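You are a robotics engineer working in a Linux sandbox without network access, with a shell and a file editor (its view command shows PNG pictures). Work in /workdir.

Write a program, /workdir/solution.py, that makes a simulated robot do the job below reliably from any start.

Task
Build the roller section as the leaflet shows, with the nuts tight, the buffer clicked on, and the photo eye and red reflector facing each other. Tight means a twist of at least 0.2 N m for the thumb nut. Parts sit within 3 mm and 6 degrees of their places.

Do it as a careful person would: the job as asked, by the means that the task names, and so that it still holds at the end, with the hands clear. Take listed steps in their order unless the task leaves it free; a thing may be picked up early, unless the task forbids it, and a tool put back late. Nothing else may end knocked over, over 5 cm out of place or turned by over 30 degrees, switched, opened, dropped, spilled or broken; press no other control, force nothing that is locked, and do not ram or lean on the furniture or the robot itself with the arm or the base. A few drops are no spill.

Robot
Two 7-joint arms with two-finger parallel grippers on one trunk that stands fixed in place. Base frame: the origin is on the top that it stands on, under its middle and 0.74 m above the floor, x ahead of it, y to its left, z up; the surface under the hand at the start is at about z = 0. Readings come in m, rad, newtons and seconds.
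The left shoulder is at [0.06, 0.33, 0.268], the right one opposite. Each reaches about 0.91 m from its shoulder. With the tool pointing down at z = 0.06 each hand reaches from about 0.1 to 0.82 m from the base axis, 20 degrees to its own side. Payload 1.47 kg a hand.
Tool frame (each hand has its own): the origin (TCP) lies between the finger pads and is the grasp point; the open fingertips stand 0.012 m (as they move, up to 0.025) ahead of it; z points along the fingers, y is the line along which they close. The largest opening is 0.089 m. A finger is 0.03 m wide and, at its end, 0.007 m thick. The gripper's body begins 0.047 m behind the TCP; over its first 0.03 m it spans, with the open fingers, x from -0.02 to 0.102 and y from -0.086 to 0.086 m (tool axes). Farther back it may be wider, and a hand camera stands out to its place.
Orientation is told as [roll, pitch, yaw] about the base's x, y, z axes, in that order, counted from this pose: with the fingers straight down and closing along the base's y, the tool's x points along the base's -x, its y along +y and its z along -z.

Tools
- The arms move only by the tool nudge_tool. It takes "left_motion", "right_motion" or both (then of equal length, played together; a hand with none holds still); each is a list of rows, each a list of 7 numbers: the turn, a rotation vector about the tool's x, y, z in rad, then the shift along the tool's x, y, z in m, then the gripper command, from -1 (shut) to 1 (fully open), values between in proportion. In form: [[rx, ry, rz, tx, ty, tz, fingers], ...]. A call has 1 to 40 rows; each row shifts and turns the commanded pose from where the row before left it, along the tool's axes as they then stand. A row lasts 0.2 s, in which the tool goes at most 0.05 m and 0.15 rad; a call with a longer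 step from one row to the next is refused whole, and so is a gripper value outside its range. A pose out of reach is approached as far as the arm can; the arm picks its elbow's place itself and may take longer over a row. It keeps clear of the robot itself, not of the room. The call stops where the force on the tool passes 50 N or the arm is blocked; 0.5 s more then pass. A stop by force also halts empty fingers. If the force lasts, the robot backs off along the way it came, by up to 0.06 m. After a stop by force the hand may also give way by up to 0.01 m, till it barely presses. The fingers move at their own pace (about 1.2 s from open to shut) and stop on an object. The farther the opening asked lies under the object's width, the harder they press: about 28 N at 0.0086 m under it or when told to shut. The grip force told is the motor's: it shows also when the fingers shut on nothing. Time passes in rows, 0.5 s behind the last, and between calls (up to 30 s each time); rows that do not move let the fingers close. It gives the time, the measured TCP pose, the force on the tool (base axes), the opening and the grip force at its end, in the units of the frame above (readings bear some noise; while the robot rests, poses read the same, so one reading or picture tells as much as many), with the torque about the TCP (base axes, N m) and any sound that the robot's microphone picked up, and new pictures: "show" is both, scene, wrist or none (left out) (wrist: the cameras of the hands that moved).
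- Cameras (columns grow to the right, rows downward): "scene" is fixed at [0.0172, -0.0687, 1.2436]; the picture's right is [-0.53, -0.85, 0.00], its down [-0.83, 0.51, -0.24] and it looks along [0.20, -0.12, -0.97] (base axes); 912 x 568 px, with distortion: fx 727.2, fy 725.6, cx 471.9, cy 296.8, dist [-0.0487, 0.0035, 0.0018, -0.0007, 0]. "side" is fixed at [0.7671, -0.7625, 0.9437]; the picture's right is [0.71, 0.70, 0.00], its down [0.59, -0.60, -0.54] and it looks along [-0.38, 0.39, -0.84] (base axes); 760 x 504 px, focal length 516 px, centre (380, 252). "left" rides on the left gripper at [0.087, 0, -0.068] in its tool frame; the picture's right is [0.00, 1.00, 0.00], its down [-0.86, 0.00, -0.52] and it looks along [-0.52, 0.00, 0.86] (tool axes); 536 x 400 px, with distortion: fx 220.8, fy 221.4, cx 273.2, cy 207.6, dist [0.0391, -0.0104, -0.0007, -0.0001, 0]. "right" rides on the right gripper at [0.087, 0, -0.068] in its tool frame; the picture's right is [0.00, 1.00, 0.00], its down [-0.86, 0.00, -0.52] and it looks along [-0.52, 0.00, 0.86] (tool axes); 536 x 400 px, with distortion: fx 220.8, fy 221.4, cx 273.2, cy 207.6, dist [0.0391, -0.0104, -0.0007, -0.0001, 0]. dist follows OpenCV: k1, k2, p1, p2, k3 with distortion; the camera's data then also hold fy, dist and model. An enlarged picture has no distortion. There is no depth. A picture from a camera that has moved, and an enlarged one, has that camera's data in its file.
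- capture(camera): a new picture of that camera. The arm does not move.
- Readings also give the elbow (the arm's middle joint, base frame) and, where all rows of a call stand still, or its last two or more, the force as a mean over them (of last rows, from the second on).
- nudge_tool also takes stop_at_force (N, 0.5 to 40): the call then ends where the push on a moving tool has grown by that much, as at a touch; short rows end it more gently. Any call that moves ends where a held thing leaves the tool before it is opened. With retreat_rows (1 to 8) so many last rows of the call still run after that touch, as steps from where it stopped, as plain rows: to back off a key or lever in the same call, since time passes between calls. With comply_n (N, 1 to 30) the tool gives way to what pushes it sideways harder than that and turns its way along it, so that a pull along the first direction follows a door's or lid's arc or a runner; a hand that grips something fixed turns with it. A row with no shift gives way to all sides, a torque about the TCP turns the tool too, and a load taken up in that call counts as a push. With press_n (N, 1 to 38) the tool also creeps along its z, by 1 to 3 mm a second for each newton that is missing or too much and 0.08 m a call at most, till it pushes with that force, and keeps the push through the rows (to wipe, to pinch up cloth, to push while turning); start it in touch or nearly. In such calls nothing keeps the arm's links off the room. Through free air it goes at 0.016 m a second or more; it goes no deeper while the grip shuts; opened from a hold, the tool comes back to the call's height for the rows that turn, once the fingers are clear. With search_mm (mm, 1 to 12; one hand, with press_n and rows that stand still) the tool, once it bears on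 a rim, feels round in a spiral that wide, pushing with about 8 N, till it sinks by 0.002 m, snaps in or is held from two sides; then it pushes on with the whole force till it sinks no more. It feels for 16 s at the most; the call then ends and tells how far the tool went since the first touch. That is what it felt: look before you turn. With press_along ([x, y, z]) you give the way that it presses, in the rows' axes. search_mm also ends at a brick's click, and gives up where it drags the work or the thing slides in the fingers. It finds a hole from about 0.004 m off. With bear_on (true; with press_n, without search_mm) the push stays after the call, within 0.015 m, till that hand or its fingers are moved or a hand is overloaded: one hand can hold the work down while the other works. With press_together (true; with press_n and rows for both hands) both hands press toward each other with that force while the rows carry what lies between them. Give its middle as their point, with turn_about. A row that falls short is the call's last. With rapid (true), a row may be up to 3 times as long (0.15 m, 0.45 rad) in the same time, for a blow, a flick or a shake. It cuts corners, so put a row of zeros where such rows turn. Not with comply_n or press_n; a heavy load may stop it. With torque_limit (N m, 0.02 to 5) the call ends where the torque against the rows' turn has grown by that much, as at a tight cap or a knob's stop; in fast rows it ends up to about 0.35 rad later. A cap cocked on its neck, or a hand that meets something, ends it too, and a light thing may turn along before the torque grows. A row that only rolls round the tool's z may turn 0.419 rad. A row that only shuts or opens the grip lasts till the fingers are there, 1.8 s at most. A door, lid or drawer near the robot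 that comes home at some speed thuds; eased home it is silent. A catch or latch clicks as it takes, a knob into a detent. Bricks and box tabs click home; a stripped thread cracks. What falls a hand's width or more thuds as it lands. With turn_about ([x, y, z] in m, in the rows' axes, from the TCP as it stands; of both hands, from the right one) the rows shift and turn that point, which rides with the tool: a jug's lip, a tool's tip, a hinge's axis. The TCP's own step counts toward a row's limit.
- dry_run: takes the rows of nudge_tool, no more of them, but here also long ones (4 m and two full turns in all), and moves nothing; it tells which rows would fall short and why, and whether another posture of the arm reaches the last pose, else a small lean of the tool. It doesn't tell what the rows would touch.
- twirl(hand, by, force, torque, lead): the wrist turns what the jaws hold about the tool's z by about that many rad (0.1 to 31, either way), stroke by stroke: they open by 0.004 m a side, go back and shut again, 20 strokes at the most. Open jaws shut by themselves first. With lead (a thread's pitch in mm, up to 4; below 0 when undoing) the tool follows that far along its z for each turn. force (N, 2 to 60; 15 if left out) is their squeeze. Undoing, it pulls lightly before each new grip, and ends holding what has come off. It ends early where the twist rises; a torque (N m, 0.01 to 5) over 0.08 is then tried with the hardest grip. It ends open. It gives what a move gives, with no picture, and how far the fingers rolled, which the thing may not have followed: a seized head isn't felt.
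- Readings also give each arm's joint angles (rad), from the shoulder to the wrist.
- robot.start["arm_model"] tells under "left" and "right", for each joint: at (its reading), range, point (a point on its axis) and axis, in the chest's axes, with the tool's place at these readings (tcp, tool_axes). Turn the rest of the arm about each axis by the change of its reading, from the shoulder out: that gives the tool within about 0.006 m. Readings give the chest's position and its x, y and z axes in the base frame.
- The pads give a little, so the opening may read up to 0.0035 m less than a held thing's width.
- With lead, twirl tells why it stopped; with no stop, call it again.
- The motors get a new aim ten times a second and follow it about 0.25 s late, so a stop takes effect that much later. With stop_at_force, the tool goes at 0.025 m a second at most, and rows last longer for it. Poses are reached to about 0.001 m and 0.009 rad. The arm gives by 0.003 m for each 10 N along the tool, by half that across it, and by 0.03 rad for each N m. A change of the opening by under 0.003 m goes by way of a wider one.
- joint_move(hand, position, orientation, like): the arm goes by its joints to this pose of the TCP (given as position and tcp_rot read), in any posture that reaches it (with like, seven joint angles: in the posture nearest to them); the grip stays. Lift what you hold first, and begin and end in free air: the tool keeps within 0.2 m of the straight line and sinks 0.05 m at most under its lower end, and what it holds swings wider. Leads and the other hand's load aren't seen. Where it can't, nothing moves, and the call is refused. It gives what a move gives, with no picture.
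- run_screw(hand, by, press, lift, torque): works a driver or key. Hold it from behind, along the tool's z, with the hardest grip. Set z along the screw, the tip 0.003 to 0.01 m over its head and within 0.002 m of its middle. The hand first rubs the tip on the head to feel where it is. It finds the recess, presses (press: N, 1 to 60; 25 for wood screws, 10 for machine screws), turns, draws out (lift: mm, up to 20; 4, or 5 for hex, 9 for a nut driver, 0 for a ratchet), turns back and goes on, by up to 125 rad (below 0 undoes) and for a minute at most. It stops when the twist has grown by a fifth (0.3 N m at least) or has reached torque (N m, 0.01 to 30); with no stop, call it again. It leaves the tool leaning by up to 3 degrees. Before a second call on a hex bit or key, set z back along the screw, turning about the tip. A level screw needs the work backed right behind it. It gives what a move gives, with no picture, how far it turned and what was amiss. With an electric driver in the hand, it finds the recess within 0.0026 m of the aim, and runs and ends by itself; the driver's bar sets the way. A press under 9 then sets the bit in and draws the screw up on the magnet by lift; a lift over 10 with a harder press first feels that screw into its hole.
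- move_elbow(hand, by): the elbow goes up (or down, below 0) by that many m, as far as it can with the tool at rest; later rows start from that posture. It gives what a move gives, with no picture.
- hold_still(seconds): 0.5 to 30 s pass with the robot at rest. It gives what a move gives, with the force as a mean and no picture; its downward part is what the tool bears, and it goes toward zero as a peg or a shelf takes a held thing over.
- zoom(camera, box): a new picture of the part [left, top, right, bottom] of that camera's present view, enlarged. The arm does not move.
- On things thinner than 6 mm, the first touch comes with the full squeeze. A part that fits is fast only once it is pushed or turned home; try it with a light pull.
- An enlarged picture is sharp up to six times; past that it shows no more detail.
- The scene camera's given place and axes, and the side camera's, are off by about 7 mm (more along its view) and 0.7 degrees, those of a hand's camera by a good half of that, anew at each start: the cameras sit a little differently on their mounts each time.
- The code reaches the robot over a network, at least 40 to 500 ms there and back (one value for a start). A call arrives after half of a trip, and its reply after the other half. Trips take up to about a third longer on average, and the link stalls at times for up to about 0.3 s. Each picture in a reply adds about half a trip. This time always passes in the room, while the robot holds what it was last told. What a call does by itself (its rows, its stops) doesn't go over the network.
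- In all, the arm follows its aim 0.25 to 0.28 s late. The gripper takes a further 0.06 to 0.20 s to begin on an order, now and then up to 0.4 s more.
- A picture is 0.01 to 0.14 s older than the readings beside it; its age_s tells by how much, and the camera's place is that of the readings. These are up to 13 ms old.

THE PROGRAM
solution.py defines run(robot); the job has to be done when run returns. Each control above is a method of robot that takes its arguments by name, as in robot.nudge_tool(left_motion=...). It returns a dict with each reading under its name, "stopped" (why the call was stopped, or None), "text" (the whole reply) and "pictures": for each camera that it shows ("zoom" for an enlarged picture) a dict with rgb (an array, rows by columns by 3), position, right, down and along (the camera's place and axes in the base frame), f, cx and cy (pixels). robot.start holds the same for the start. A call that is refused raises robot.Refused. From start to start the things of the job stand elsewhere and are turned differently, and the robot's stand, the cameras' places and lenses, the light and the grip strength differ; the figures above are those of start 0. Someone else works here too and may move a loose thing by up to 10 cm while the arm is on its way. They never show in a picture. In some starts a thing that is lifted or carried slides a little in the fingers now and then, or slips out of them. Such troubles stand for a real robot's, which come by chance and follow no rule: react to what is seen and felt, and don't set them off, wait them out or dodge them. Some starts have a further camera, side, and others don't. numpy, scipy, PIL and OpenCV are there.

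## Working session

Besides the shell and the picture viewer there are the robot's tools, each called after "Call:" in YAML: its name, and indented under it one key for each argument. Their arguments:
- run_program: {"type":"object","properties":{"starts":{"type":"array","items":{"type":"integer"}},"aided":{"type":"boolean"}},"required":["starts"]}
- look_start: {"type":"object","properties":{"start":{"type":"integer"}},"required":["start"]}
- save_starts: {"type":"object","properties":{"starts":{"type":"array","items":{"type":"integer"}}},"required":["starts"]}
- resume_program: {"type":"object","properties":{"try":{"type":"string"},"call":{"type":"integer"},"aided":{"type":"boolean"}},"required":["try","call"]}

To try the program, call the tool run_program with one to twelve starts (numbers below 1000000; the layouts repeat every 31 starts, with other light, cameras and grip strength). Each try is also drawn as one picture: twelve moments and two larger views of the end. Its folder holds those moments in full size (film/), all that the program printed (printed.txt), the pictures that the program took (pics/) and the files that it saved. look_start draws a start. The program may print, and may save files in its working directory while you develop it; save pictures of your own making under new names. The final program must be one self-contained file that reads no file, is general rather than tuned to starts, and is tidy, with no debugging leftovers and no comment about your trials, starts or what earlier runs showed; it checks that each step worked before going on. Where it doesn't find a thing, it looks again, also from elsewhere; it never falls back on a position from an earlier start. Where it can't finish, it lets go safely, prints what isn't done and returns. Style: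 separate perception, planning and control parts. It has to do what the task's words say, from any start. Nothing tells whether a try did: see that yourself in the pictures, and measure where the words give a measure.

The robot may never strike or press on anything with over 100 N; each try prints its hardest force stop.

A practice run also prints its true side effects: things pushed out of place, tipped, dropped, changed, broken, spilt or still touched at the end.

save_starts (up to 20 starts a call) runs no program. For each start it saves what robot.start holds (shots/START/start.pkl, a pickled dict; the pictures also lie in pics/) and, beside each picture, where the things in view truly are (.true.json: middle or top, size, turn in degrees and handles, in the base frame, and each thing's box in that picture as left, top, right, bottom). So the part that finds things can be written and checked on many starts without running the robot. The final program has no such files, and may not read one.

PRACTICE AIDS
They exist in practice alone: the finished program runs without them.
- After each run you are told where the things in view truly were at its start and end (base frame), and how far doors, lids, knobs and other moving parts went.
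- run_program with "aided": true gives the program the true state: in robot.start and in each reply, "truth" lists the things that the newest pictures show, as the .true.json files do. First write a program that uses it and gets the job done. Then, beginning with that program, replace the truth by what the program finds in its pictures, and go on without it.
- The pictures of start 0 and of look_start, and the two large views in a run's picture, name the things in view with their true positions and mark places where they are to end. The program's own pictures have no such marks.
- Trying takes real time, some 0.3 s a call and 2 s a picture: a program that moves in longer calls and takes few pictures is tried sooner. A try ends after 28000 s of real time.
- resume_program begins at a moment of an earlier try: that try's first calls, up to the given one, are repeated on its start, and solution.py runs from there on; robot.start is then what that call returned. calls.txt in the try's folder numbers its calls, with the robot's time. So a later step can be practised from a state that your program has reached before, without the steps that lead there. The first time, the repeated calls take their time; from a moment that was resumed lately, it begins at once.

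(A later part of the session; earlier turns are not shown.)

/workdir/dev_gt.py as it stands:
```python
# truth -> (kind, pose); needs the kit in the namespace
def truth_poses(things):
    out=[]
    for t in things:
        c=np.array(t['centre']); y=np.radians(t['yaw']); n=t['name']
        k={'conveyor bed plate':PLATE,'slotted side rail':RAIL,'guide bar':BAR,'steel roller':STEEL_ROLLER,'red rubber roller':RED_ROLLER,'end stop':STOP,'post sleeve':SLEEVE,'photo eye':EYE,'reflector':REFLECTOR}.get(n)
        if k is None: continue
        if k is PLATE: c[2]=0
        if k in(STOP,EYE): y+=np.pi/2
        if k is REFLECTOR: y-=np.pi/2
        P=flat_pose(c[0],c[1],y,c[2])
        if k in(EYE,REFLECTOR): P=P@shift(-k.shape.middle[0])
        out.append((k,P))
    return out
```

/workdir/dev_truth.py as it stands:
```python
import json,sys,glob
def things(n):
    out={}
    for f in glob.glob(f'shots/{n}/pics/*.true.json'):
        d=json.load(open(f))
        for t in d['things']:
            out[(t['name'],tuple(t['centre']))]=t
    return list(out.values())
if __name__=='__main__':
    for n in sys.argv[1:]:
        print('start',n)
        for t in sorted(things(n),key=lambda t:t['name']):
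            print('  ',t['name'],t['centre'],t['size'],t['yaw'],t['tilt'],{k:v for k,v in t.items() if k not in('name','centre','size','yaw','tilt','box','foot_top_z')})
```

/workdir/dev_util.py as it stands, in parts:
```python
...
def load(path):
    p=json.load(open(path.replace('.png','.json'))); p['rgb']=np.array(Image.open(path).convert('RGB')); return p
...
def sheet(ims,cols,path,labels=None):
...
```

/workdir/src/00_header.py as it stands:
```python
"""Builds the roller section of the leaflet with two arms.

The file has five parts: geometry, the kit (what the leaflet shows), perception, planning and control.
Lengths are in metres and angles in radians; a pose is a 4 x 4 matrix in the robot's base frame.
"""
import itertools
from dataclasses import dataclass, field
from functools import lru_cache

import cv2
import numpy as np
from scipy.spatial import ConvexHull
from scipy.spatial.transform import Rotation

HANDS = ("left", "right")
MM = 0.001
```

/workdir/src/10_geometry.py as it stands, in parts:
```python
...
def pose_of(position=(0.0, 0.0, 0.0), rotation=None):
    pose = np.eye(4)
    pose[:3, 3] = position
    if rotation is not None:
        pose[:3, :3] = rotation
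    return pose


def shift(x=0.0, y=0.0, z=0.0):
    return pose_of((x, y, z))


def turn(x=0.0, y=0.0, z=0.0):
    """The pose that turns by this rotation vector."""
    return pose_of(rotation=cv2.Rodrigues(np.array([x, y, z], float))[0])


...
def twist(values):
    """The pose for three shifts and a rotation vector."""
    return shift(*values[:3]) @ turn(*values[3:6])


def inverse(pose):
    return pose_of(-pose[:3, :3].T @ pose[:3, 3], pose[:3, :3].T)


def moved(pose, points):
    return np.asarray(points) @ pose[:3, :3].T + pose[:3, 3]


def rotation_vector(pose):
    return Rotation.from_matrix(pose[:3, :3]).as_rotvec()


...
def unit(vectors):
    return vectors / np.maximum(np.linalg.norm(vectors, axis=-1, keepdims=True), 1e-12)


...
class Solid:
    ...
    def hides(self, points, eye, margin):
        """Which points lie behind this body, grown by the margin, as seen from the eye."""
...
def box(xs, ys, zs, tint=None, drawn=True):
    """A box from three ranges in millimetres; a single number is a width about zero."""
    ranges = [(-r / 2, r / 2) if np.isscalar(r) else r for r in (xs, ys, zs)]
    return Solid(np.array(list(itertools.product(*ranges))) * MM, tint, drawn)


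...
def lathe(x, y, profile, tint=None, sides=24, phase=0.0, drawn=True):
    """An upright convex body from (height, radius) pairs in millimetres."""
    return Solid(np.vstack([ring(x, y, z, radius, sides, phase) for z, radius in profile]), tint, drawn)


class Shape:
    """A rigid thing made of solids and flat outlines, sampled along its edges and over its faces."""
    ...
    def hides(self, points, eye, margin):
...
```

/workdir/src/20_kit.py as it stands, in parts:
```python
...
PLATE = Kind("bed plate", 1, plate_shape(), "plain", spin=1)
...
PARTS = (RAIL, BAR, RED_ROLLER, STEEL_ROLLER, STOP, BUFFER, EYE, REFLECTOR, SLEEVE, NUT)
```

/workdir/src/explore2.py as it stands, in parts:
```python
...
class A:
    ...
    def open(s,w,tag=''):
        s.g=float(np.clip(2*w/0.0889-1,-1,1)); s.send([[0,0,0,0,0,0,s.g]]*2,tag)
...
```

```bash
cd /workdir && cat > src/25_robot.py <<'E'
# ======================================================================================================================
# The robot's body
# ======================================================================================================================

WIDEST = 88.9 * MM
FINGERS_DOWN = np.diag([-1.0, 1.0, -1.0, 1.0])
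SHOULDERS = {"left": np.array([0.06, 0.33, 0.268]), "right": np.array([0.06, -0.33, 0.268])}
OUTWARD = {"left": 1, "right": -1}
CAMERA_MOUNT = shift(0.087, 0.0, -0.0675) @ turn(y=-0.5434) @ turn(z=np.pi / 2)


def other(hand):
    return HANDS[1 - HANDS.index(hand)]


def tip_reach(opening):
    """How far the fingertips stand ahead of the TCP."""
    return np.sqrt(0.055 ** 2 - (opening / 2 - 0.009) ** 2) - 0.030


@lru_cache(maxsize=None)
def hand_boxes(opening_mm):
    """The hand as ranges along the tool's axes in millimetres: the fingers' ends first, then the rest."""
    half, tip = opening_mm / 2, tip_reach(opening_mm * MM) / MM
    sides = [((-15, 15), (half, half + 7.5), (tip - 14, tip)), ((-15, 15), (half, half + 13.5), (tip - 38, tip - 14)),
             ((-15, 15), (half, half + 24), (tip - 52, tip - 38)), ((-18, 18), (half, 32 + 0.6 * half + 18), (-50, tip - 52))]
    mirrored = [box for x, (y0, y1), z in sides for box in ((x, (y0, y1), z), (x, (-y1, -y0), z))]
    return (*mirrored, ((-27, 27), (-60 - 0.6 * half, 60 + 0.6 * half), (-85, -47)), ((-40, 40), (-54, 54), (-170, -85)),
            ((-58, -34), (-15, 15), (-120, -80)), ((20, 113), (-20, 20), (-104, -62)), ((-46, 46), (-46, 46), (-300, -170)))


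@lru_cache(maxsize=None)
def finger_shape(opening_mm):
    """The parts of the hand that its own camera sees."""
    return Shape([box(*ranges) for ranges in hand_boxes(opening_mm)[:9]], step=0.05)


def stand_shape():
    solids = [lathe(0, 0, [(0, 53), (48, 53)], sides=12), lathe(0, 0, [(48, 30), (80, 30)], sides=8),
              box((-110, 76), 60, (78, 100)), lathe(-7, 0, [(100, 20), (700, 20)], sides=8)]
    for x, y, _ in np.array(list(SHOULDERS.values())) / MM:
        solids += [lathe(x, y, [(0, 66), (16, 66)], sides=12), lathe(x, y, [(16, 53), (330, 53)], sides=12)]
    return Shape(solids, step=6 * MM)


STAND = stand_shape()
SHOULDER_SWEEP = Shape([lathe(x / MM, y / MM, [(170, 115), (620, 115)], sides=12) for x, y, _ in SHOULDERS.values()], step=0.01)


E
cat > src/30_camera.py <<'E'
# ======================================================================================================================
# Perception: pictures, and how well a shape in a pose explains them
# ======================================================================================================================

BEIGE = np.array([1.03, 1.0, 0.81])


@dataclass(eq=False)
class Camera:
    """A hand's camera: where it sits on the tool, how its picture is shifted, and how it renders the table's colour."""
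    mount: np.ndarray = field(default_factory=CAMERA_MOUNT.copy)
    skew: np.ndarray = field(default_factory=lambda: np.zeros(2))
    table_colour: np.ndarray = field(default_factory=BEIGE.copy)


@dataclass(eq=False)
class Thing:
    kind: Kind
    pose: np.ndarray
    score: float = 1.0


class View:
    """An enlarged picture from a hand's camera, with the tool's pose and opening at that moment."""

    def __init__(self, picture, camera, tool, opening):
        self.rgb, self.camera, self.tool = picture["rgb"], camera, tool
        self.focal, self.centre = picture["f"], np.array([picture["cx"], picture["cy"]]) - 0.5
        self.fingers = finger_shape(2 * round(opening / MM / 2))
        self.size = np.array(self.rgb.shape[1::-1])
        self._tints = {}

    @property
    def pose(self):
        return self.tool @ self.camera.mount

    @property
    def eye(self):
        return self.pose[:3, 3]

    def project(self, points):
        local = moved(inverse(self.pose), points)
        return (local[..., :2] / np.maximum(local[..., 2:], 1e-3) + self.camera.skew) * self.focal + self.centre

    def frames(self, pixels, border=3):
        return ((pixels > border) & (pixels < self.size - 1 - border)).all(axis=-1)

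    def pixel_size(self, point):
        return max(moved(inverse(self.pose), point)[2], 0.05) / self.focal

    def sees(self, points, blockers=()):
        """Which points are in the picture and not behind the fingers, the robot's stand or the given things."""
        seen = self.frames(self.project(points))
        for shape, pose in [(self.fingers, self.tool), (STAND, np.eye(4))] + [(t.kind.shape, t.pose) for t in blockers]:
            if seen.any():
                back = inverse(pose)
                seen[seen] = ~shape.hides(moved(back, points[seen]), moved(back, self.eye), 0.0)
        return seen

    @cached_property
    def light(self):
        return cv2.GaussianBlur(((np.arange(256, dtype=np.float32) / 255) ** 2.2)[self.rgb], (0, 0), 0.6)

    @cached_property
    def grain(self):
        """The edges as a field of doubled directions, so that a blurred copy still tells an edge's direction."""
        picture = cv2.GaussianBlur(np.log(self.rgb + np.float32(25)), (0, 0), 0.8)
        dx, dy = (cv2.Sobel(picture, cv2.CV_32F, *order, scale=1 / 8) for order in ((1, 0), (0, 1)))
        doubled = np.dstack([(dx * dx - dy * dy).mean(axis=2), 2 * (dx * dy).mean(axis=2)])
        return cv2.GaussianBlur(doubled / (np.linalg.norm(doubled, axis=2, keepdims=True) + 0.02 ** 2), (0, 0), 1.3)

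    @cached_property
    def colours(self):
        """Hue in degrees, saturation, and brightness against the table's, with the camera's cast taken out."""
        balanced = cv2.GaussianBlur(self.rgb.astype(np.float32), (0, 0), 1.0) + 1
        balanced *= (BEIGE / self.camera.table_colour).astype(np.float32)
        hue, saturation, value = cv2.split(cv2.cvtColor(balanced, cv2.COLOR_RGB2HSV))
        table = value[(np.abs(hue - 50) < 20) & (np.abs(saturation - 0.21) < 0.05)]
        return hue, saturation, value / np.clip(np.percentile(table, 65) if table.size > 5000 else 150, 90, 230)

    def tint(self, name):
        """How much each pixel looks like this colour, from 0 to 1."""
        if name not in self._tints:
            self._tints[name] = TINTS[name](*self.colours).astype(np.float32)
        return self._tints[name]


def sample(image, pixels, border=cv2.BORDER_REPLICATE):
    pixels = np.asarray(pixels, np.float32)
    return cv2.remap(image, pixels.reshape(len(pixels), -1, 2), None, cv2.INTER_LINEAR, borderMode=border).reshape(
        pixels.shape[:-1] + image.shape[2:])


def balance(camera, views):
    """Takes the most common pale yellowish colour in front of the robot as the table's."""
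    spots = np.array(list(itertools.product(np.arange(0.1, 0.55, 0.01), np.arange(-0.45, 0.45, 0.01), [0.0])))
    colours = np.vstack([sample(cv2.blur(view.rgb, (5, 5)), pixels[view.frames(pixels)]) for view in views
                         for pixels in [view.project(spots)] if view.frames(pixels).any()]) + 1.0
    ratios = np.log(colours / colours[:, 1:2])
    ratios = ratios[(colours[:, 1] > 70) & (np.abs(ratios - np.log(BEIGE)).max(axis=1) < 0.25)]
    mode = np.array([np.median(ratios[:, 0]), 0.0, np.percentile(ratios[:, 2], 30)])
    for width in (0.06, 0.04, 0.03, 0.03):
        mode = np.average(ratios, axis=0, weights=np.exp(-0.5 * ((ratios - mode) ** 2).sum(axis=1) / width ** 2) + 1e-12)
    camera.table_colour = np.exp(mode)


class Outline:
    """The edge points of a shape that one view should show, and where the picture has edges near them."""

    def __init__(self, view, shape, pose, blockers, most=260):
        self.view = view
        eye = moved(inverse(pose), view.eye)
        sight = eye - shape.edge_points
        first, second = (shape.first * sight).sum(axis=1) > 0, (shape.second * sight).sum(axis=1) > 0
        chosen = np.flatnonzero((first ^ second) | (first & second & shape.sharp))
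        chosen = chosen[::max(1, len(chosen) // most)]
        chosen = chosen[~shape.hides(shape.edge_points[chosen], eye, -0.2 * MM)]
        weights = np.where((first ^ second)[chosen], 1.0, 0.5)
        seen = view.sees(moved(pose, shape.edge_points[chosen]), blockers)
        self.share = weights[seen].sum() / max(weights.sum(), 1.0)
        self.points, self.tangents = shape.edge_points[chosen[seen]], shape.tangents[chosen[seen]]
        self.weights = weights[seen]

    def project(self, pose):
        pixels = self.view.project(moved(pose, self.points))
        along = unit(self.view.project(moved(pose, self.points + 0.5 * MM * self.tangents)) - pixels)
        return pixels, along[:, ::-1] * (-1, 1)

    def match(self, pose, reach):
        """Looks across each edge, within this distance, for the nearest clear step in the picture."""
        pixels, self.normals = self.project(pose)
        self.pixel = self.view.pixel_size(moved(pose, self.points.mean(axis=0)))
        self.reach = float(np.clip(reach / self.pixel, 2.0, 16.0))
        offsets = np.arange(-np.ceil(self.reach) - 1.5, np.ceil(self.reach) + 1.6, 0.5)
        line = pixels[:, None] + offsets[:, None] * self.normals[:, None]
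        sideways = (self.normals[:, ::-1] * (1, -1))[:, None]
        profile = sum(sample(self.view.light, line + side * sideways) for side in (-1.2, 0, 1.2)) / 3
        step = np.sqrt(((profile[:, 4:] - profile[:, :-4]) ** 2).mean(axis=2))
        contrast = step / ((profile[:, 4:] + profile[:, :-4]).mean(axis=2) / 2 + 0.02)
        offsets = offsets[2:-2]
        peaks = (step[:, 1:-1] >= step[:, :-2]) & (step[:, 1:-1] > step[:, 2:])
        clear = peaks * (contrast ** 2 / (contrast ** 2 + 0.12 ** 2))[:, 1:-1]
        best = (clear * np.exp(-(offsets[1:-1] / self.reach) ** 2)).argmax(axis=1)
        rows = np.arange(len(pixels))
        before, at, after = (step[rows, best + k] for k in range(3))
        found = offsets[best + 1] + np.clip(0.25 * (before - after) / np.minimum(before - 2 * at + after, -1e-9), -0.5, 0.5)
        self.targets, self.clear = (pixels * self.normals).sum(axis=1) + found, clear[rows, best]

    def equations(self, pose):
        """The misses in pixels, their weights, and their slopes along shifts of the points in the camera's frame."""
        local = moved(inverse(self.view.pose) @ pose, self.points)
        misses = (self.view.project(moved(pose, self.points)) * self.normals).sum(axis=1) - self.targets
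        depth = np.maximum(local[:, 2:], 1e-3)
        slopes = np.column_stack([self.normals, -(self.normals * local[:, :2] / depth).sum(axis=1)]) * self.view.focal / depth
        noise = max(0.5, 0.3 * MM / self.pixel, self.reach / 4)
        weights = self.weights * self.clear / (noise ** 2 + misses ** 2) / max(1.0, len(misses) / 40) ** 0.5
        return misses, weights, slopes, local

    def pose_slopes(self, pose, slopes, axes):
        """The slopes along the thing's shifts and turns about these axes through its origin."""
        slopes = slopes @ self.view.pose[:3, :3].T @ axes
        return np.column_stack([slopes, np.cross(self.points @ pose[:3, :3].T @ axes, slopes)])

    def support(self, pose):
        """The share of the outline that lies on edges of the picture."""
        self.match(pose, 1.2 * MM)
        misses = self.equations(pose)[0]
        near = np.exp(-0.5 * (misses / max(0.9, 0.6 * MM / self.pixel)) ** 2)
        return float(np.average(self.clear * near, weights=self.weights))


def outlines(shape, pose, views, blockers, most=4):
    """The outlines in those views that show the most of the shape."""
    corners = moved(pose, shape.face_points[::max(1, len(shape.face_points) // 40)])
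    framed = sorted(views, key=lambda view: -view.frames(view.project(corners)).mean())
    found = [Outline(view, shape, pose, blockers) for view in framed[:most] if view.frames(view.project(corners)).any()]
    return [outline for outline in found if len(outline.points) >= 10 and outline.share > 0.08]


def nudged(pose, values, axes):
    return pose_of(pose[:3, 3] + axes @ values[:3], turn(*axes @ values[3:])[:3, :3] @ pose[:3, :3])


def resting(distance=10 * MM, angle=0.3):
    """How freely a thing that stands on something level may differ from a guess: three shifts and three turns."""
    return np.array([distance, distance, 1e-6, 1e-6, 1e-6, angle])


def fit(shape, guess, views, blockers=(), freedom=resting(), axes=np.eye(3), reaches=(4, 2.5, 1.5, 1)):
    """The pose near the guess in which the shape's edges best meet the pictures', and its outlines there."""
    values, pose, lines = np.zeros(6), guess, []
    for index, reach in enumerate(reaches):
        if index % 2 == 0:
            lines = outlines(shape, pose, views, blockers)
        for line in lines:
            line.match(pose, reach * MM)
        for _ in range(2):
            matrix, vector = np.eye(6), -values / freedom
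            for line in lines:
                misses, weights, slopes, _ = line.equations(pose)
                slopes = line.pose_slopes(pose, slopes, axes) * freedom
                matrix, vector = matrix + slopes.T @ (slopes * weights[:, None]), vector - slopes.T @ (weights * misses)
            values = values + np.linalg.solve(matrix, vector) * freedom
            pose = nudged(guess, values, axes)
    return pose, lines


def calibrate(things, views):
    """Adjusts the cameras' mounts and the resting things' poses together, so that all views agree."""
    cameras = list(dict.fromkeys(view.camera for view in views))
    camera_freedom = np.array([5 * MM] * 3 + [0.008] * 3 + [0.006] * 2)
    freedom = np.concatenate([camera_freedom] * len(cameras) + [resting(20 * MM)] * len(things))
    values = np.zeros(len(freedom))
    for camera, own in zip(cameras, values[:8 * len(cameras)].reshape(-1, 8)):
        error = inverse(CAMERA_MOUNT) @ camera.mount
        own[:] = [*error[:3, 3], *rotation_vector(error), *camera.skew]
    for reach in (8, 5, 3, 2, 1.5, 1):
        lines = [(index, line) for index, thing in enumerate(things)
                 for line in outlines(thing.kind.shape, thing.pose, views, [t for t in things if t is not thing], len(views))]
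        for index, line in lines:
            line.match(things[index].pose, reach * MM)
        for _ in range(2):
            matrix, vector = np.eye(len(values)), -values / freedom
            for index, line in lines:
                misses, weights, slopes, local = line.equations(things[index].pose)
                columns = np.r_[8 * cameras.index(line.view.camera) + np.arange(8), 8 * len(cameras) + 6 * index + np.arange(6)]
                slopes = np.column_stack([-slopes, -np.cross(local, slopes), line.normals * line.view.focal,
                                          line.pose_slopes(things[index].pose, slopes, np.eye(3))]) * freedom[columns]
                matrix[np.ix_(columns, columns)] += slopes.T @ (slopes * weights[:, None])
                vector[columns] -= slopes.T @ (weights * misses)
            step = np.linalg.solve(matrix, vector) * freedom
            values[:8 * len(cameras)] += step[:8 * len(cameras)]
            for camera, own in zip(cameras, values[:8 * len(cameras)].reshape(-1, 8)):
                camera.mount, camera.skew = CAMERA_MOUNT @ twist(own), own[6:].copy()
            for thing, own in zip(things, step[8 * len(cameras):].reshape(-1, 6)):
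                thing.pose = nudged(thing.pose, own, np.eye(3))


E
sed -i 's/from functools import lru_cache/from functools import cached_property, lru_cache/' src/00_header.py
cat > dev_load.py <<'E'
import glob,pickle,time,sys
for f in sorted(glob.glob('/workdir/src/[0-9]*.py')): exec(compile(open(f).read(),f,'exec'))
exec(open('/workdir/dev_gt.py').read())
from dev_util import sheet
import dev_truth
np.set_printoptions(precision=2,suppress=True,linewidth=200)
def tool_of(r,h): return pose_of(r[h+'_position'],Rotation.from_euler('xyz',r[h+'_tcp_rot']).as_matrix())@FINGERS_DOWN
def load_views(run):
    cams={h:Camera() for h in HANDS}; V=[]
    for h,r,p,t in pickle.load(open(f'/workdir/runs/{run}/log.pkl','rb')):
        V.append(View(p,cams[h],tool_of(r,h),r[h+'_opening'])); V[-1].hand=h; V[-1].tag=t
    return cams,V
def drawn(v,things,k=1):
    im=cv2.resize(v.rgb,None,fx=k,fy=k,interpolation=cv2.INTER_CUBIC)
    for t in things:
        o=Outline(v,t.kind.shape,t.pose,[b for b in things if b is not t],most=600)
        if len(o.points):
            for p in o.project(t.pose)[0]: cv2.circle(im,tuple(np.round((p+0.5)*k-0.5).astype(int)),1 if k>1 else 0,(255,0,255),-1)
    return im
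E
cat > /tmp/f.py <<'E'
exec(open('dev_load.py').read())
print(CAMERA_MOUNT)
S={}
for s in (0,1,2,3,4,6,7,12):
    cams,V=load_views(f'013_start{s}'); t0=time.time()
    T=[Thing(k,p) for k,p in truth_poses(dev_truth.things(s))]; P0=[t.pose for t in T]
    for h in HANDS: balance(cams[h],[v for v in V if v.hand==h])
    calibrate(T,V)
    print(s,round(time.time()-t0,1),[(c.table_colour,(inverse(CAMERA_MOUNT)@c.mount)[:3,3]*1000,rotation_vector(inverse(CAMERA_MOUNT)@c.mount)*1000,c.skew*221) for c in cams.values()])
    d=np.array([(t.pose-p)[:2,3]*1000 for t,p in zip(T,P0)]); print('   err',d.mean(0),d.std(0),np.abs(d).max(), [(t.kind.name[:7],[round(l.support(t.pose),2) for l in outlines(t.kind.shape,t.pose,V,[b for b in T if b is not t],2)]) for t in T])
    pickle.dump(([(c.mount,c.skew,c.table_colour) for c in cams.values()],[(t.kind.name,t.pose) for t in T]),open(f'/tmp/cal{s}.pkl','wb'))
    if s==2: sheet([drawn(v,T) for v in V[:6]],3,'pics/s.png')
E
./py /tmp/f.py
```

```text
[[ 0.   -0.86 -0.52  0.09]
 [ 1.    0.    0.    0.  ]
 [ 0.   -0.52  0.86 -0.07]
 [ 0.    0.    0.    1.  ]]
0 5.1 [(array([1.08, 1.  , 0.79]), array([ 1.04, -2.44,  4.89]), array([ 6.67, -2.14,  2.7 ]), array([-1.03, -0.44])), (array([1.09, 1.  , 0.78]), array([  0.53, -15.11,   5.31]), array([-24.14,  -4.14,   8.34]), array([-1.53, -3.24]))]
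   err [-0.19 -3.39] [2.32 0.95] 5.155024128413843 [('bed pla', [0.39, 0.18]), ('side ra', [0.26, 0.67]), ('guide b', [0.54, 0.28]), ('side ra', [0.52, 0.22]), ('guide b', [0.2, 0.93]), ('steel r', [0.71, 0.13]), ('steel r', [0.62, 0.22]), ('steel r', [0.72, 0.41]), ('red rol', [0.68, 0.59]), ('steel r', [0.62, 0.25]), ('red rol', [0.62, 0.85]), ('end sto', [0.89, 0.89]), ('post sl', [0.87, 0.21]), ('post sl', [0.22, 0.57]), ('photo e', [0.43, 0.82]), ('reflect', [0.41, 0.32])]
1 5.5 [(array([1.01, 1.  , 0.8 ]), array([ 1.23, -2.11,  1.28]), array([-2.26, -6.43,  1.39]), array([0.21, 1.1 ])), (array([1.08, 1.  , 0.76]), array([-1.56,  3.34,  3.1 ]), array([ 5.68, -2.66,  4.12]), array([-1.16, -2.25]))]
   err [-0.04 -0.02] [1.26 0.61] 4.551791791006121 [('bed pla', [0.81, 0.76]), ('side ra', [0.67, 0.78]), ('guide b', [0.58, 0.82]), ('side ra', [0.55, 0.6]), ('guide b', [0.6, 0.8]), ('steel r', [0.68, 0.62]), ('steel r', [0.39, 0.71]), ('steel r', [0.65, 0.7]), ('red rol', [0.75, 0.85]), ('steel r', [0.69, 0.55]), ('red rol', [0.74, 0.61]), ('end sto', [0.94, 0.9]), ('post sl', [0.86, 0.81]), ('post sl', [0.87, 0.73]), ('photo e', [0.85, 0.86]), ('reflect', [0.77, 0.69])]
2 4.8 [(array([1.07, 1.  , 0.81]), array([ 1.61,  2.72, -3.5 ]), array([-0.61, -3.63,  2.27]), array([-0.21,  1.63])), (array([0.99, 1.  , 0.83]), array([3.9 , 6.32, 8.3 ]), array([ 7.43, 12.36,  1.62]), array([ 4.59, -0.04]))]
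   err [ 0.33 -0.73] [1.14 0.76] 2.1306439249047515 [('bed pla', [0.82, 0.46]), ('side ra', [0.77, 0.67]), ('guide b', [0.64, 0.85]), ('side ra', [0.79, 0.23]), ('guide b', [0.62, 0.22]), ('steel r', [0.59, 0.74]), ('steel r', [0.62, 0.71]), ('steel r', [0.75]), ('red rol', [0.64, 0.61]), ('steel r', [0.64, 0.71]), ('red rol', [0.77, 0.66]), ('end sto', [0.93, 0.84]), ('post sl', [0.84, 0.45]), ('post sl', [0.86]), ('photo e', [0.79, 0.87]), ('reflect', [0.68, 0.71])]
3 5.7 [(array([1.07, 1.  , 0.79]), array([ 0.51,  1.72, -2.55]), array([-3.2 , -5.35, -9.97]), array([0.05, 0.98])), (array([1.14, 1.  , 0.75]), array([-4.14, -1.81, -5.48]), array([-2.62, -1.35, -5.67]), array([-2.1 ,  1.38]))]
   err [ 0.22 -0.11] [0.32 0.46] 0.8201515797307546 [('bed pla', [0.81, 0.68]), ('side ra', [0.82, 0.76]), ('guide b', [0.59, 0.6]), ('side ra', [0.79, 0.8]), ('guide b', [0.96, 0.57]), ('steel r', [0.66, 0.46]), ('steel r', [0.62, 0.63]), ('steel r', [0.59, 0.7]), ('red rol', [0.59, 0.69]), ('steel r', [0.74, 0.67]), ('red rol', [0.71, 0.61]), ('end sto', [0.86, 0.88]), ('post sl', [0.64, 0.61]), ('post sl', [0.79, 0.89]), ('photo e', [0.9, 0.85]), ('reflect', [0.6, 0.71])]
4 5.3 [(array([1.08, 1.  , 0.77]), array([-1.73,  3.26,  0.06]), array([-0.43, -2.13, -3.5 ]), array([-1.08,  2.12])), (array([1.07, 1.  , 0.77]), array([ 0.23,  2.44, -0.31]), array([-2.94, -3.01, -5.47]), array([0.16, 0.66]))]
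   err [ 0.42 -0.26] [0.51 0.66] 1.2608624923944323 [('bed pla', [0.78, 0.73]), ('side ra', [0.81, 0.82]), ('guide b', [0.96, 0.74]), ('side ra', [0.77, 0.79]), ('guide b', [0.61, 0.76]), ('steel r', [0.67, 0.7]), ('steel r', [0.62, 0.6]), ('steel r', [0.72, 0.66]), ('red rol', [0.53, 0.62]), ('steel r', [0.73, 0.58]), ('red rol', [0.74, 0.81]), ('end sto', [0.92, 0.87]), ('post sl', [0.88, 0.88]), ('post sl', [0.87, 0.72]), ('photo e', [0.86, 0.75]), ('reflect', [0.72, 0.62])]
6 4.4 [(array([1.04, 1.  , 0.82]), array([ 2.27,  2.04, -0.19]), array([-1.19, -2.45, -1.47]), array([ 1.64, -1.41])), (array([1.06, 1.  , 0.78]), array([-3.26, -3.83,  1.3 ]), array([-3.06, -0.1 , 12.44]), array([-2.13, -0.36]))]
   err [-0.31  0.64] [1.07 1.24] 4.724881277122811 [('bed pla', [0.74, 0.66]), ('side ra', [0.77, 0.79]), ('guide b', [0.71, 0.6]), ('side ra', [0.85, 0.76]), ('guide b', [0.89, 0.83]), ('steel r', [0.39, 0.6]), ('steel r', [0.51, 0.47]), ('steel r', [0.37, 0.71]), ('red rol', [0.47, 0.36]), ('steel r', [0.58, 0.47]), ('red rol', [0.37, 0.32]), ('end sto', [0.86, 0.79]), ('post sl', [0.53, 0.8]), ('post sl', [0.68, 0.82]), ('photo e', [0.46]), ('reflect', [0.64, 0.74])]
7 4.8 [(array([1.12, 1.  , 0.74]), array([-3.24,  0.95, -7.06]), array([-10.02,   9.78,  -6.73]), array([0.26, 1.44])), (array([1.1 , 1.  , 0.74]), array([ 3.04, -0.43,  2.2 ]), array([1.07, 2.6 , 0.99]), array([-0.11, -0.15]))]
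   err [-0.11  0.08] [0.4  0.43] 1.0358822336205553 [('bed pla', [0.79, 0.78]), ('side ra', [0.83, 0.84]), ('guide b', [0.66, 0.92]), ('side ra', [0.8, 0.84]), ('guide b', [0.97, 0.76]), ('steel r', [0.48, 0.73]), ('steel r', [0.64, 0.73]), ('steel r', [0.79, 0.49]), ('red rol', [0.83, 0.82]), ('steel r', [0.57, 0.65]), ('red rol', [0.65, 0.68]), ('end sto', [0.9, 0.81]), ('post sl', [0.92, 0.87]), ('post sl', [0.89, 0.87]), ('photo e', [0.86, 0.73]), ('reflect', [0.65, 0.84])]
12 3.8 [(array([1.06, 1.  , 0.8 ]), array([1.92, 1.96, 1.32]), array([-2.82,  4.54,  5.27]), array([1.07, 2.  ])), (array([1.07, 1.  , 0.78]), array([-0.92,  1.43, -1.6 ]), array([ 2.67, -5.09,  5.12]), array([-1.98,  2.04]))]
   err [ 0.57 -0.24] [1.22 1.6 ] 3.66226827108318 [('bed pla', [0.22, 0.47]), ('side ra', [0.66, 0.63]), ('guide b', [0.82, 0.68]), ('side ra', [0.78, 0.79]), ('guide b', [0.61, 0.78]), ('steel r', [0.7, 0.23]), ('steel r', [0.48, 0.26]), ('steel r', [0.73, 0.68]), ('red rol', [0.51, 0.42]), ('steel r', [0.63, 0.23]), ('red rol', [0.47, 0.43]), ('end sto', [0.83, 0.86]), ('post sl', [0.83, 0.83]), ('post sl', [0.67]), ('photo e', [0.86, 0.76]), ('reflect', [0.45, 0.32])]
```

```bash
cd /workdir && cat > /tmp/g.py <<'E'
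exec(open('dev_load.py').read())
K={k.name:k for k in PARTS+(PLATE,)}
S={}
for s in (1,3,4,7,2,6):
    cams,V=load_views(f'013_start{s}'); C,T=pickle.load(open(f'/tmp/cal{s}.pkl','rb')); T=[Thing(K[n],p) for n,p in T]
    for c,(m,k,t) in zip(cams.values(),C): c.mount,c.skew,c.table_colour=m,k,t
    for v in V:
        col=np.dstack(v.colours)
        for t in T:
            sh=t.kind.shape; eye=moved(inverse(t.pose),v.eye)
            k=((eye-sh.face_points)*sh.face_normals).sum(1)>0.2*np.linalg.norm(eye)
            k&=~sh.hides(sh.face_points,eye,-0.0002)
            P=moved(t.pose,sh.face_points); k&=v.sees(P,[b for b in T if b is not t])
            for tint in set(sh.face_tints[k]):
                kk=k&(sh.face_tints==tint)
                S.setdefault((t.kind.name,tint),[]).append(sample(col,v.project(P[kk]),))
        g=np.array(list(itertools.product(np.arange(0.1,0.55,0.01),np.arange(-0.35,0.35,0.01),[0.]))); k=v.sees(g,T)
        if k.any(): S.setdefault(('table',''),[]).append(sample(col,v.project(g[k])))
for k,a in S.items():
    a=np.vstack(a); a[:,0]=(a[:,0]+60)%360-60; print(k,len(a),*[np.percentile(a[:,i],[3,15,50,85,97]) for i in range(3)])
cams,V=load_views(f'013_start2')
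for h in HANDS: balance(cams[h],[v for v in V if v.hand==h])
for i,name,uv in ((4,'nut bright',(222,283)),(4,'nut',(304,285)),(4,'nut',(286,352)),(5,'nut dark',(130,362)),(4,'wood',(120,40)),(4,'wood',(150,325)),(1,'wood',(155,268)),(1,'leaf',(310,150)),(0,'leaf',(130,90)),(3,'buffer',(455,100)),(6,'floor',(300,100)),(3,'floor',(30,350))):
    print(name,np.dstack(V[i].colours)[uv[1],uv[0]])
E
./py /tmp/g.py
```

```text
('bed plate', np.str_('red')) 329 [2.7  3.19 3.86 5.7  9.25] [0.4  0.5  0.62 0.68 0.71] [0.98 1.05 1.12 1.18 1.23]
('bed plate', np.str_('')) 1665 [52.9  57.3  68.38 79.94 94.11] [0.06 0.09 0.14 0.18 0.22] [0.44 0.51 0.63 0.89 1.22]
('bed plate', np.str_('plain')) 5847 [ 53.93  79.32  86.08  93.83 108.17] [0.04 0.06 0.08 0.09 0.2 ] [0.72 0.98 1.24 1.47 1.64]
('side rail', np.str_('black')) 17721 [ 45.67  51.    60.47  85.71 103.35] [0.05 0.06 0.17 0.29 0.39] [0.11 0.16 0.25 0.44 0.5 ]
('steel roller', np.str_('')) 1175 [ 50.6   54.54  71.29  98.53 153.64] [0.03 0.05 0.09 0.19 0.23] [0.25 0.47 0.75 1.11 1.28]
('steel roller', np.str_('steel')) 13451 [ 20.08  49.79  59.23  94.39 175.93] [0.03 0.05 0.15 0.25 0.39] [0.22 0.45 0.63 1.23 1.62]
('red roller', np.str_('red')) 7062 [ 4.99  5.33  6.11 11.28 36.13] [0.32 0.64 0.71 0.76 0.79] [0.25 0.5  0.89 1.06 1.09]
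('red roller', np.str_('')) 669 [ 15.69  39.17  60.47  92.42 165.4 ] [0.03 0.05 0.11 0.22 0.37] [0.28 0.52 0.77 1.13 1.35]
('post sleeve', np.str_('grey')) 6221 [ 52.71  57.49  71.41 134.79 162.18] [0.05 0.06 0.11 0.16 0.19] [0.27 0.35 0.45 0.64 0.8 ]
('photo eye', np.str_('black')) 561 [17.64 23.92 34.13 47.83 55.24] [0.1  0.2  0.33 0.55 0.67] [0.23 0.3  0.44 0.61 0.84]
('photo eye', np.str_('orange')) 3272 [19.65 22.86 24.66 26.95 31.41] [0.44 0.6  0.72 0.82 0.9 ] [0.48 0.59 0.84 1.29 1.39]
('table', '') 35401 [46.82 50.22 51.81 53.34 54.75] [0.19 0.2  0.21 0.23 0.36] [0.53 0.76 0.96 1.04 1.09]
('end stop', np.str_('blue')) 3114 [179.52 215.33 217.44 218.88 219.89] [0.1  0.31 0.5  0.57 0.6 ] [0.34 0.41 0.53 0.91 1.06]
('reflector', np.str_('red')) 449 [ 5.39  6.3  14.1  30.27 48.4 ] [0.17 0.26 0.5  0.76 0.83] [0.49 0.55 0.69 0.97 1.16]
('reflector', np.str_('white')) 4666 [38.05 52.22 65.37 80.77 95.65] [0.05 0.06 0.09 0.16 0.19] [0.52 0.65 1.18 1.45 1.52]
('guide bar', np.str_('yellow')) 7420 [51.72 53.03 54.72 55.49 55.79] [0.54 0.64 0.73 0.83 0.92] [0.39 0.6  1.23 1.38 1.44]
nut bright [65.82  0.42  1.77]
nut [52.53  0.59  1.68]
nut [44.62  0.71  1.27]
nut dark [42.99  0.76  0.76]
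wood [36.96  0.4   0.91]
wood [36.15  0.37  0.75]
wood [37.69  0.38  0.79]
leaf [61.53  0.08  1.13]
leaf [57.42  0.15  0.58]
buffer [88.93  0.06  0.22]
floor [52.8   0.27  0.86]
floor [50.71  0.3   0.65]
```

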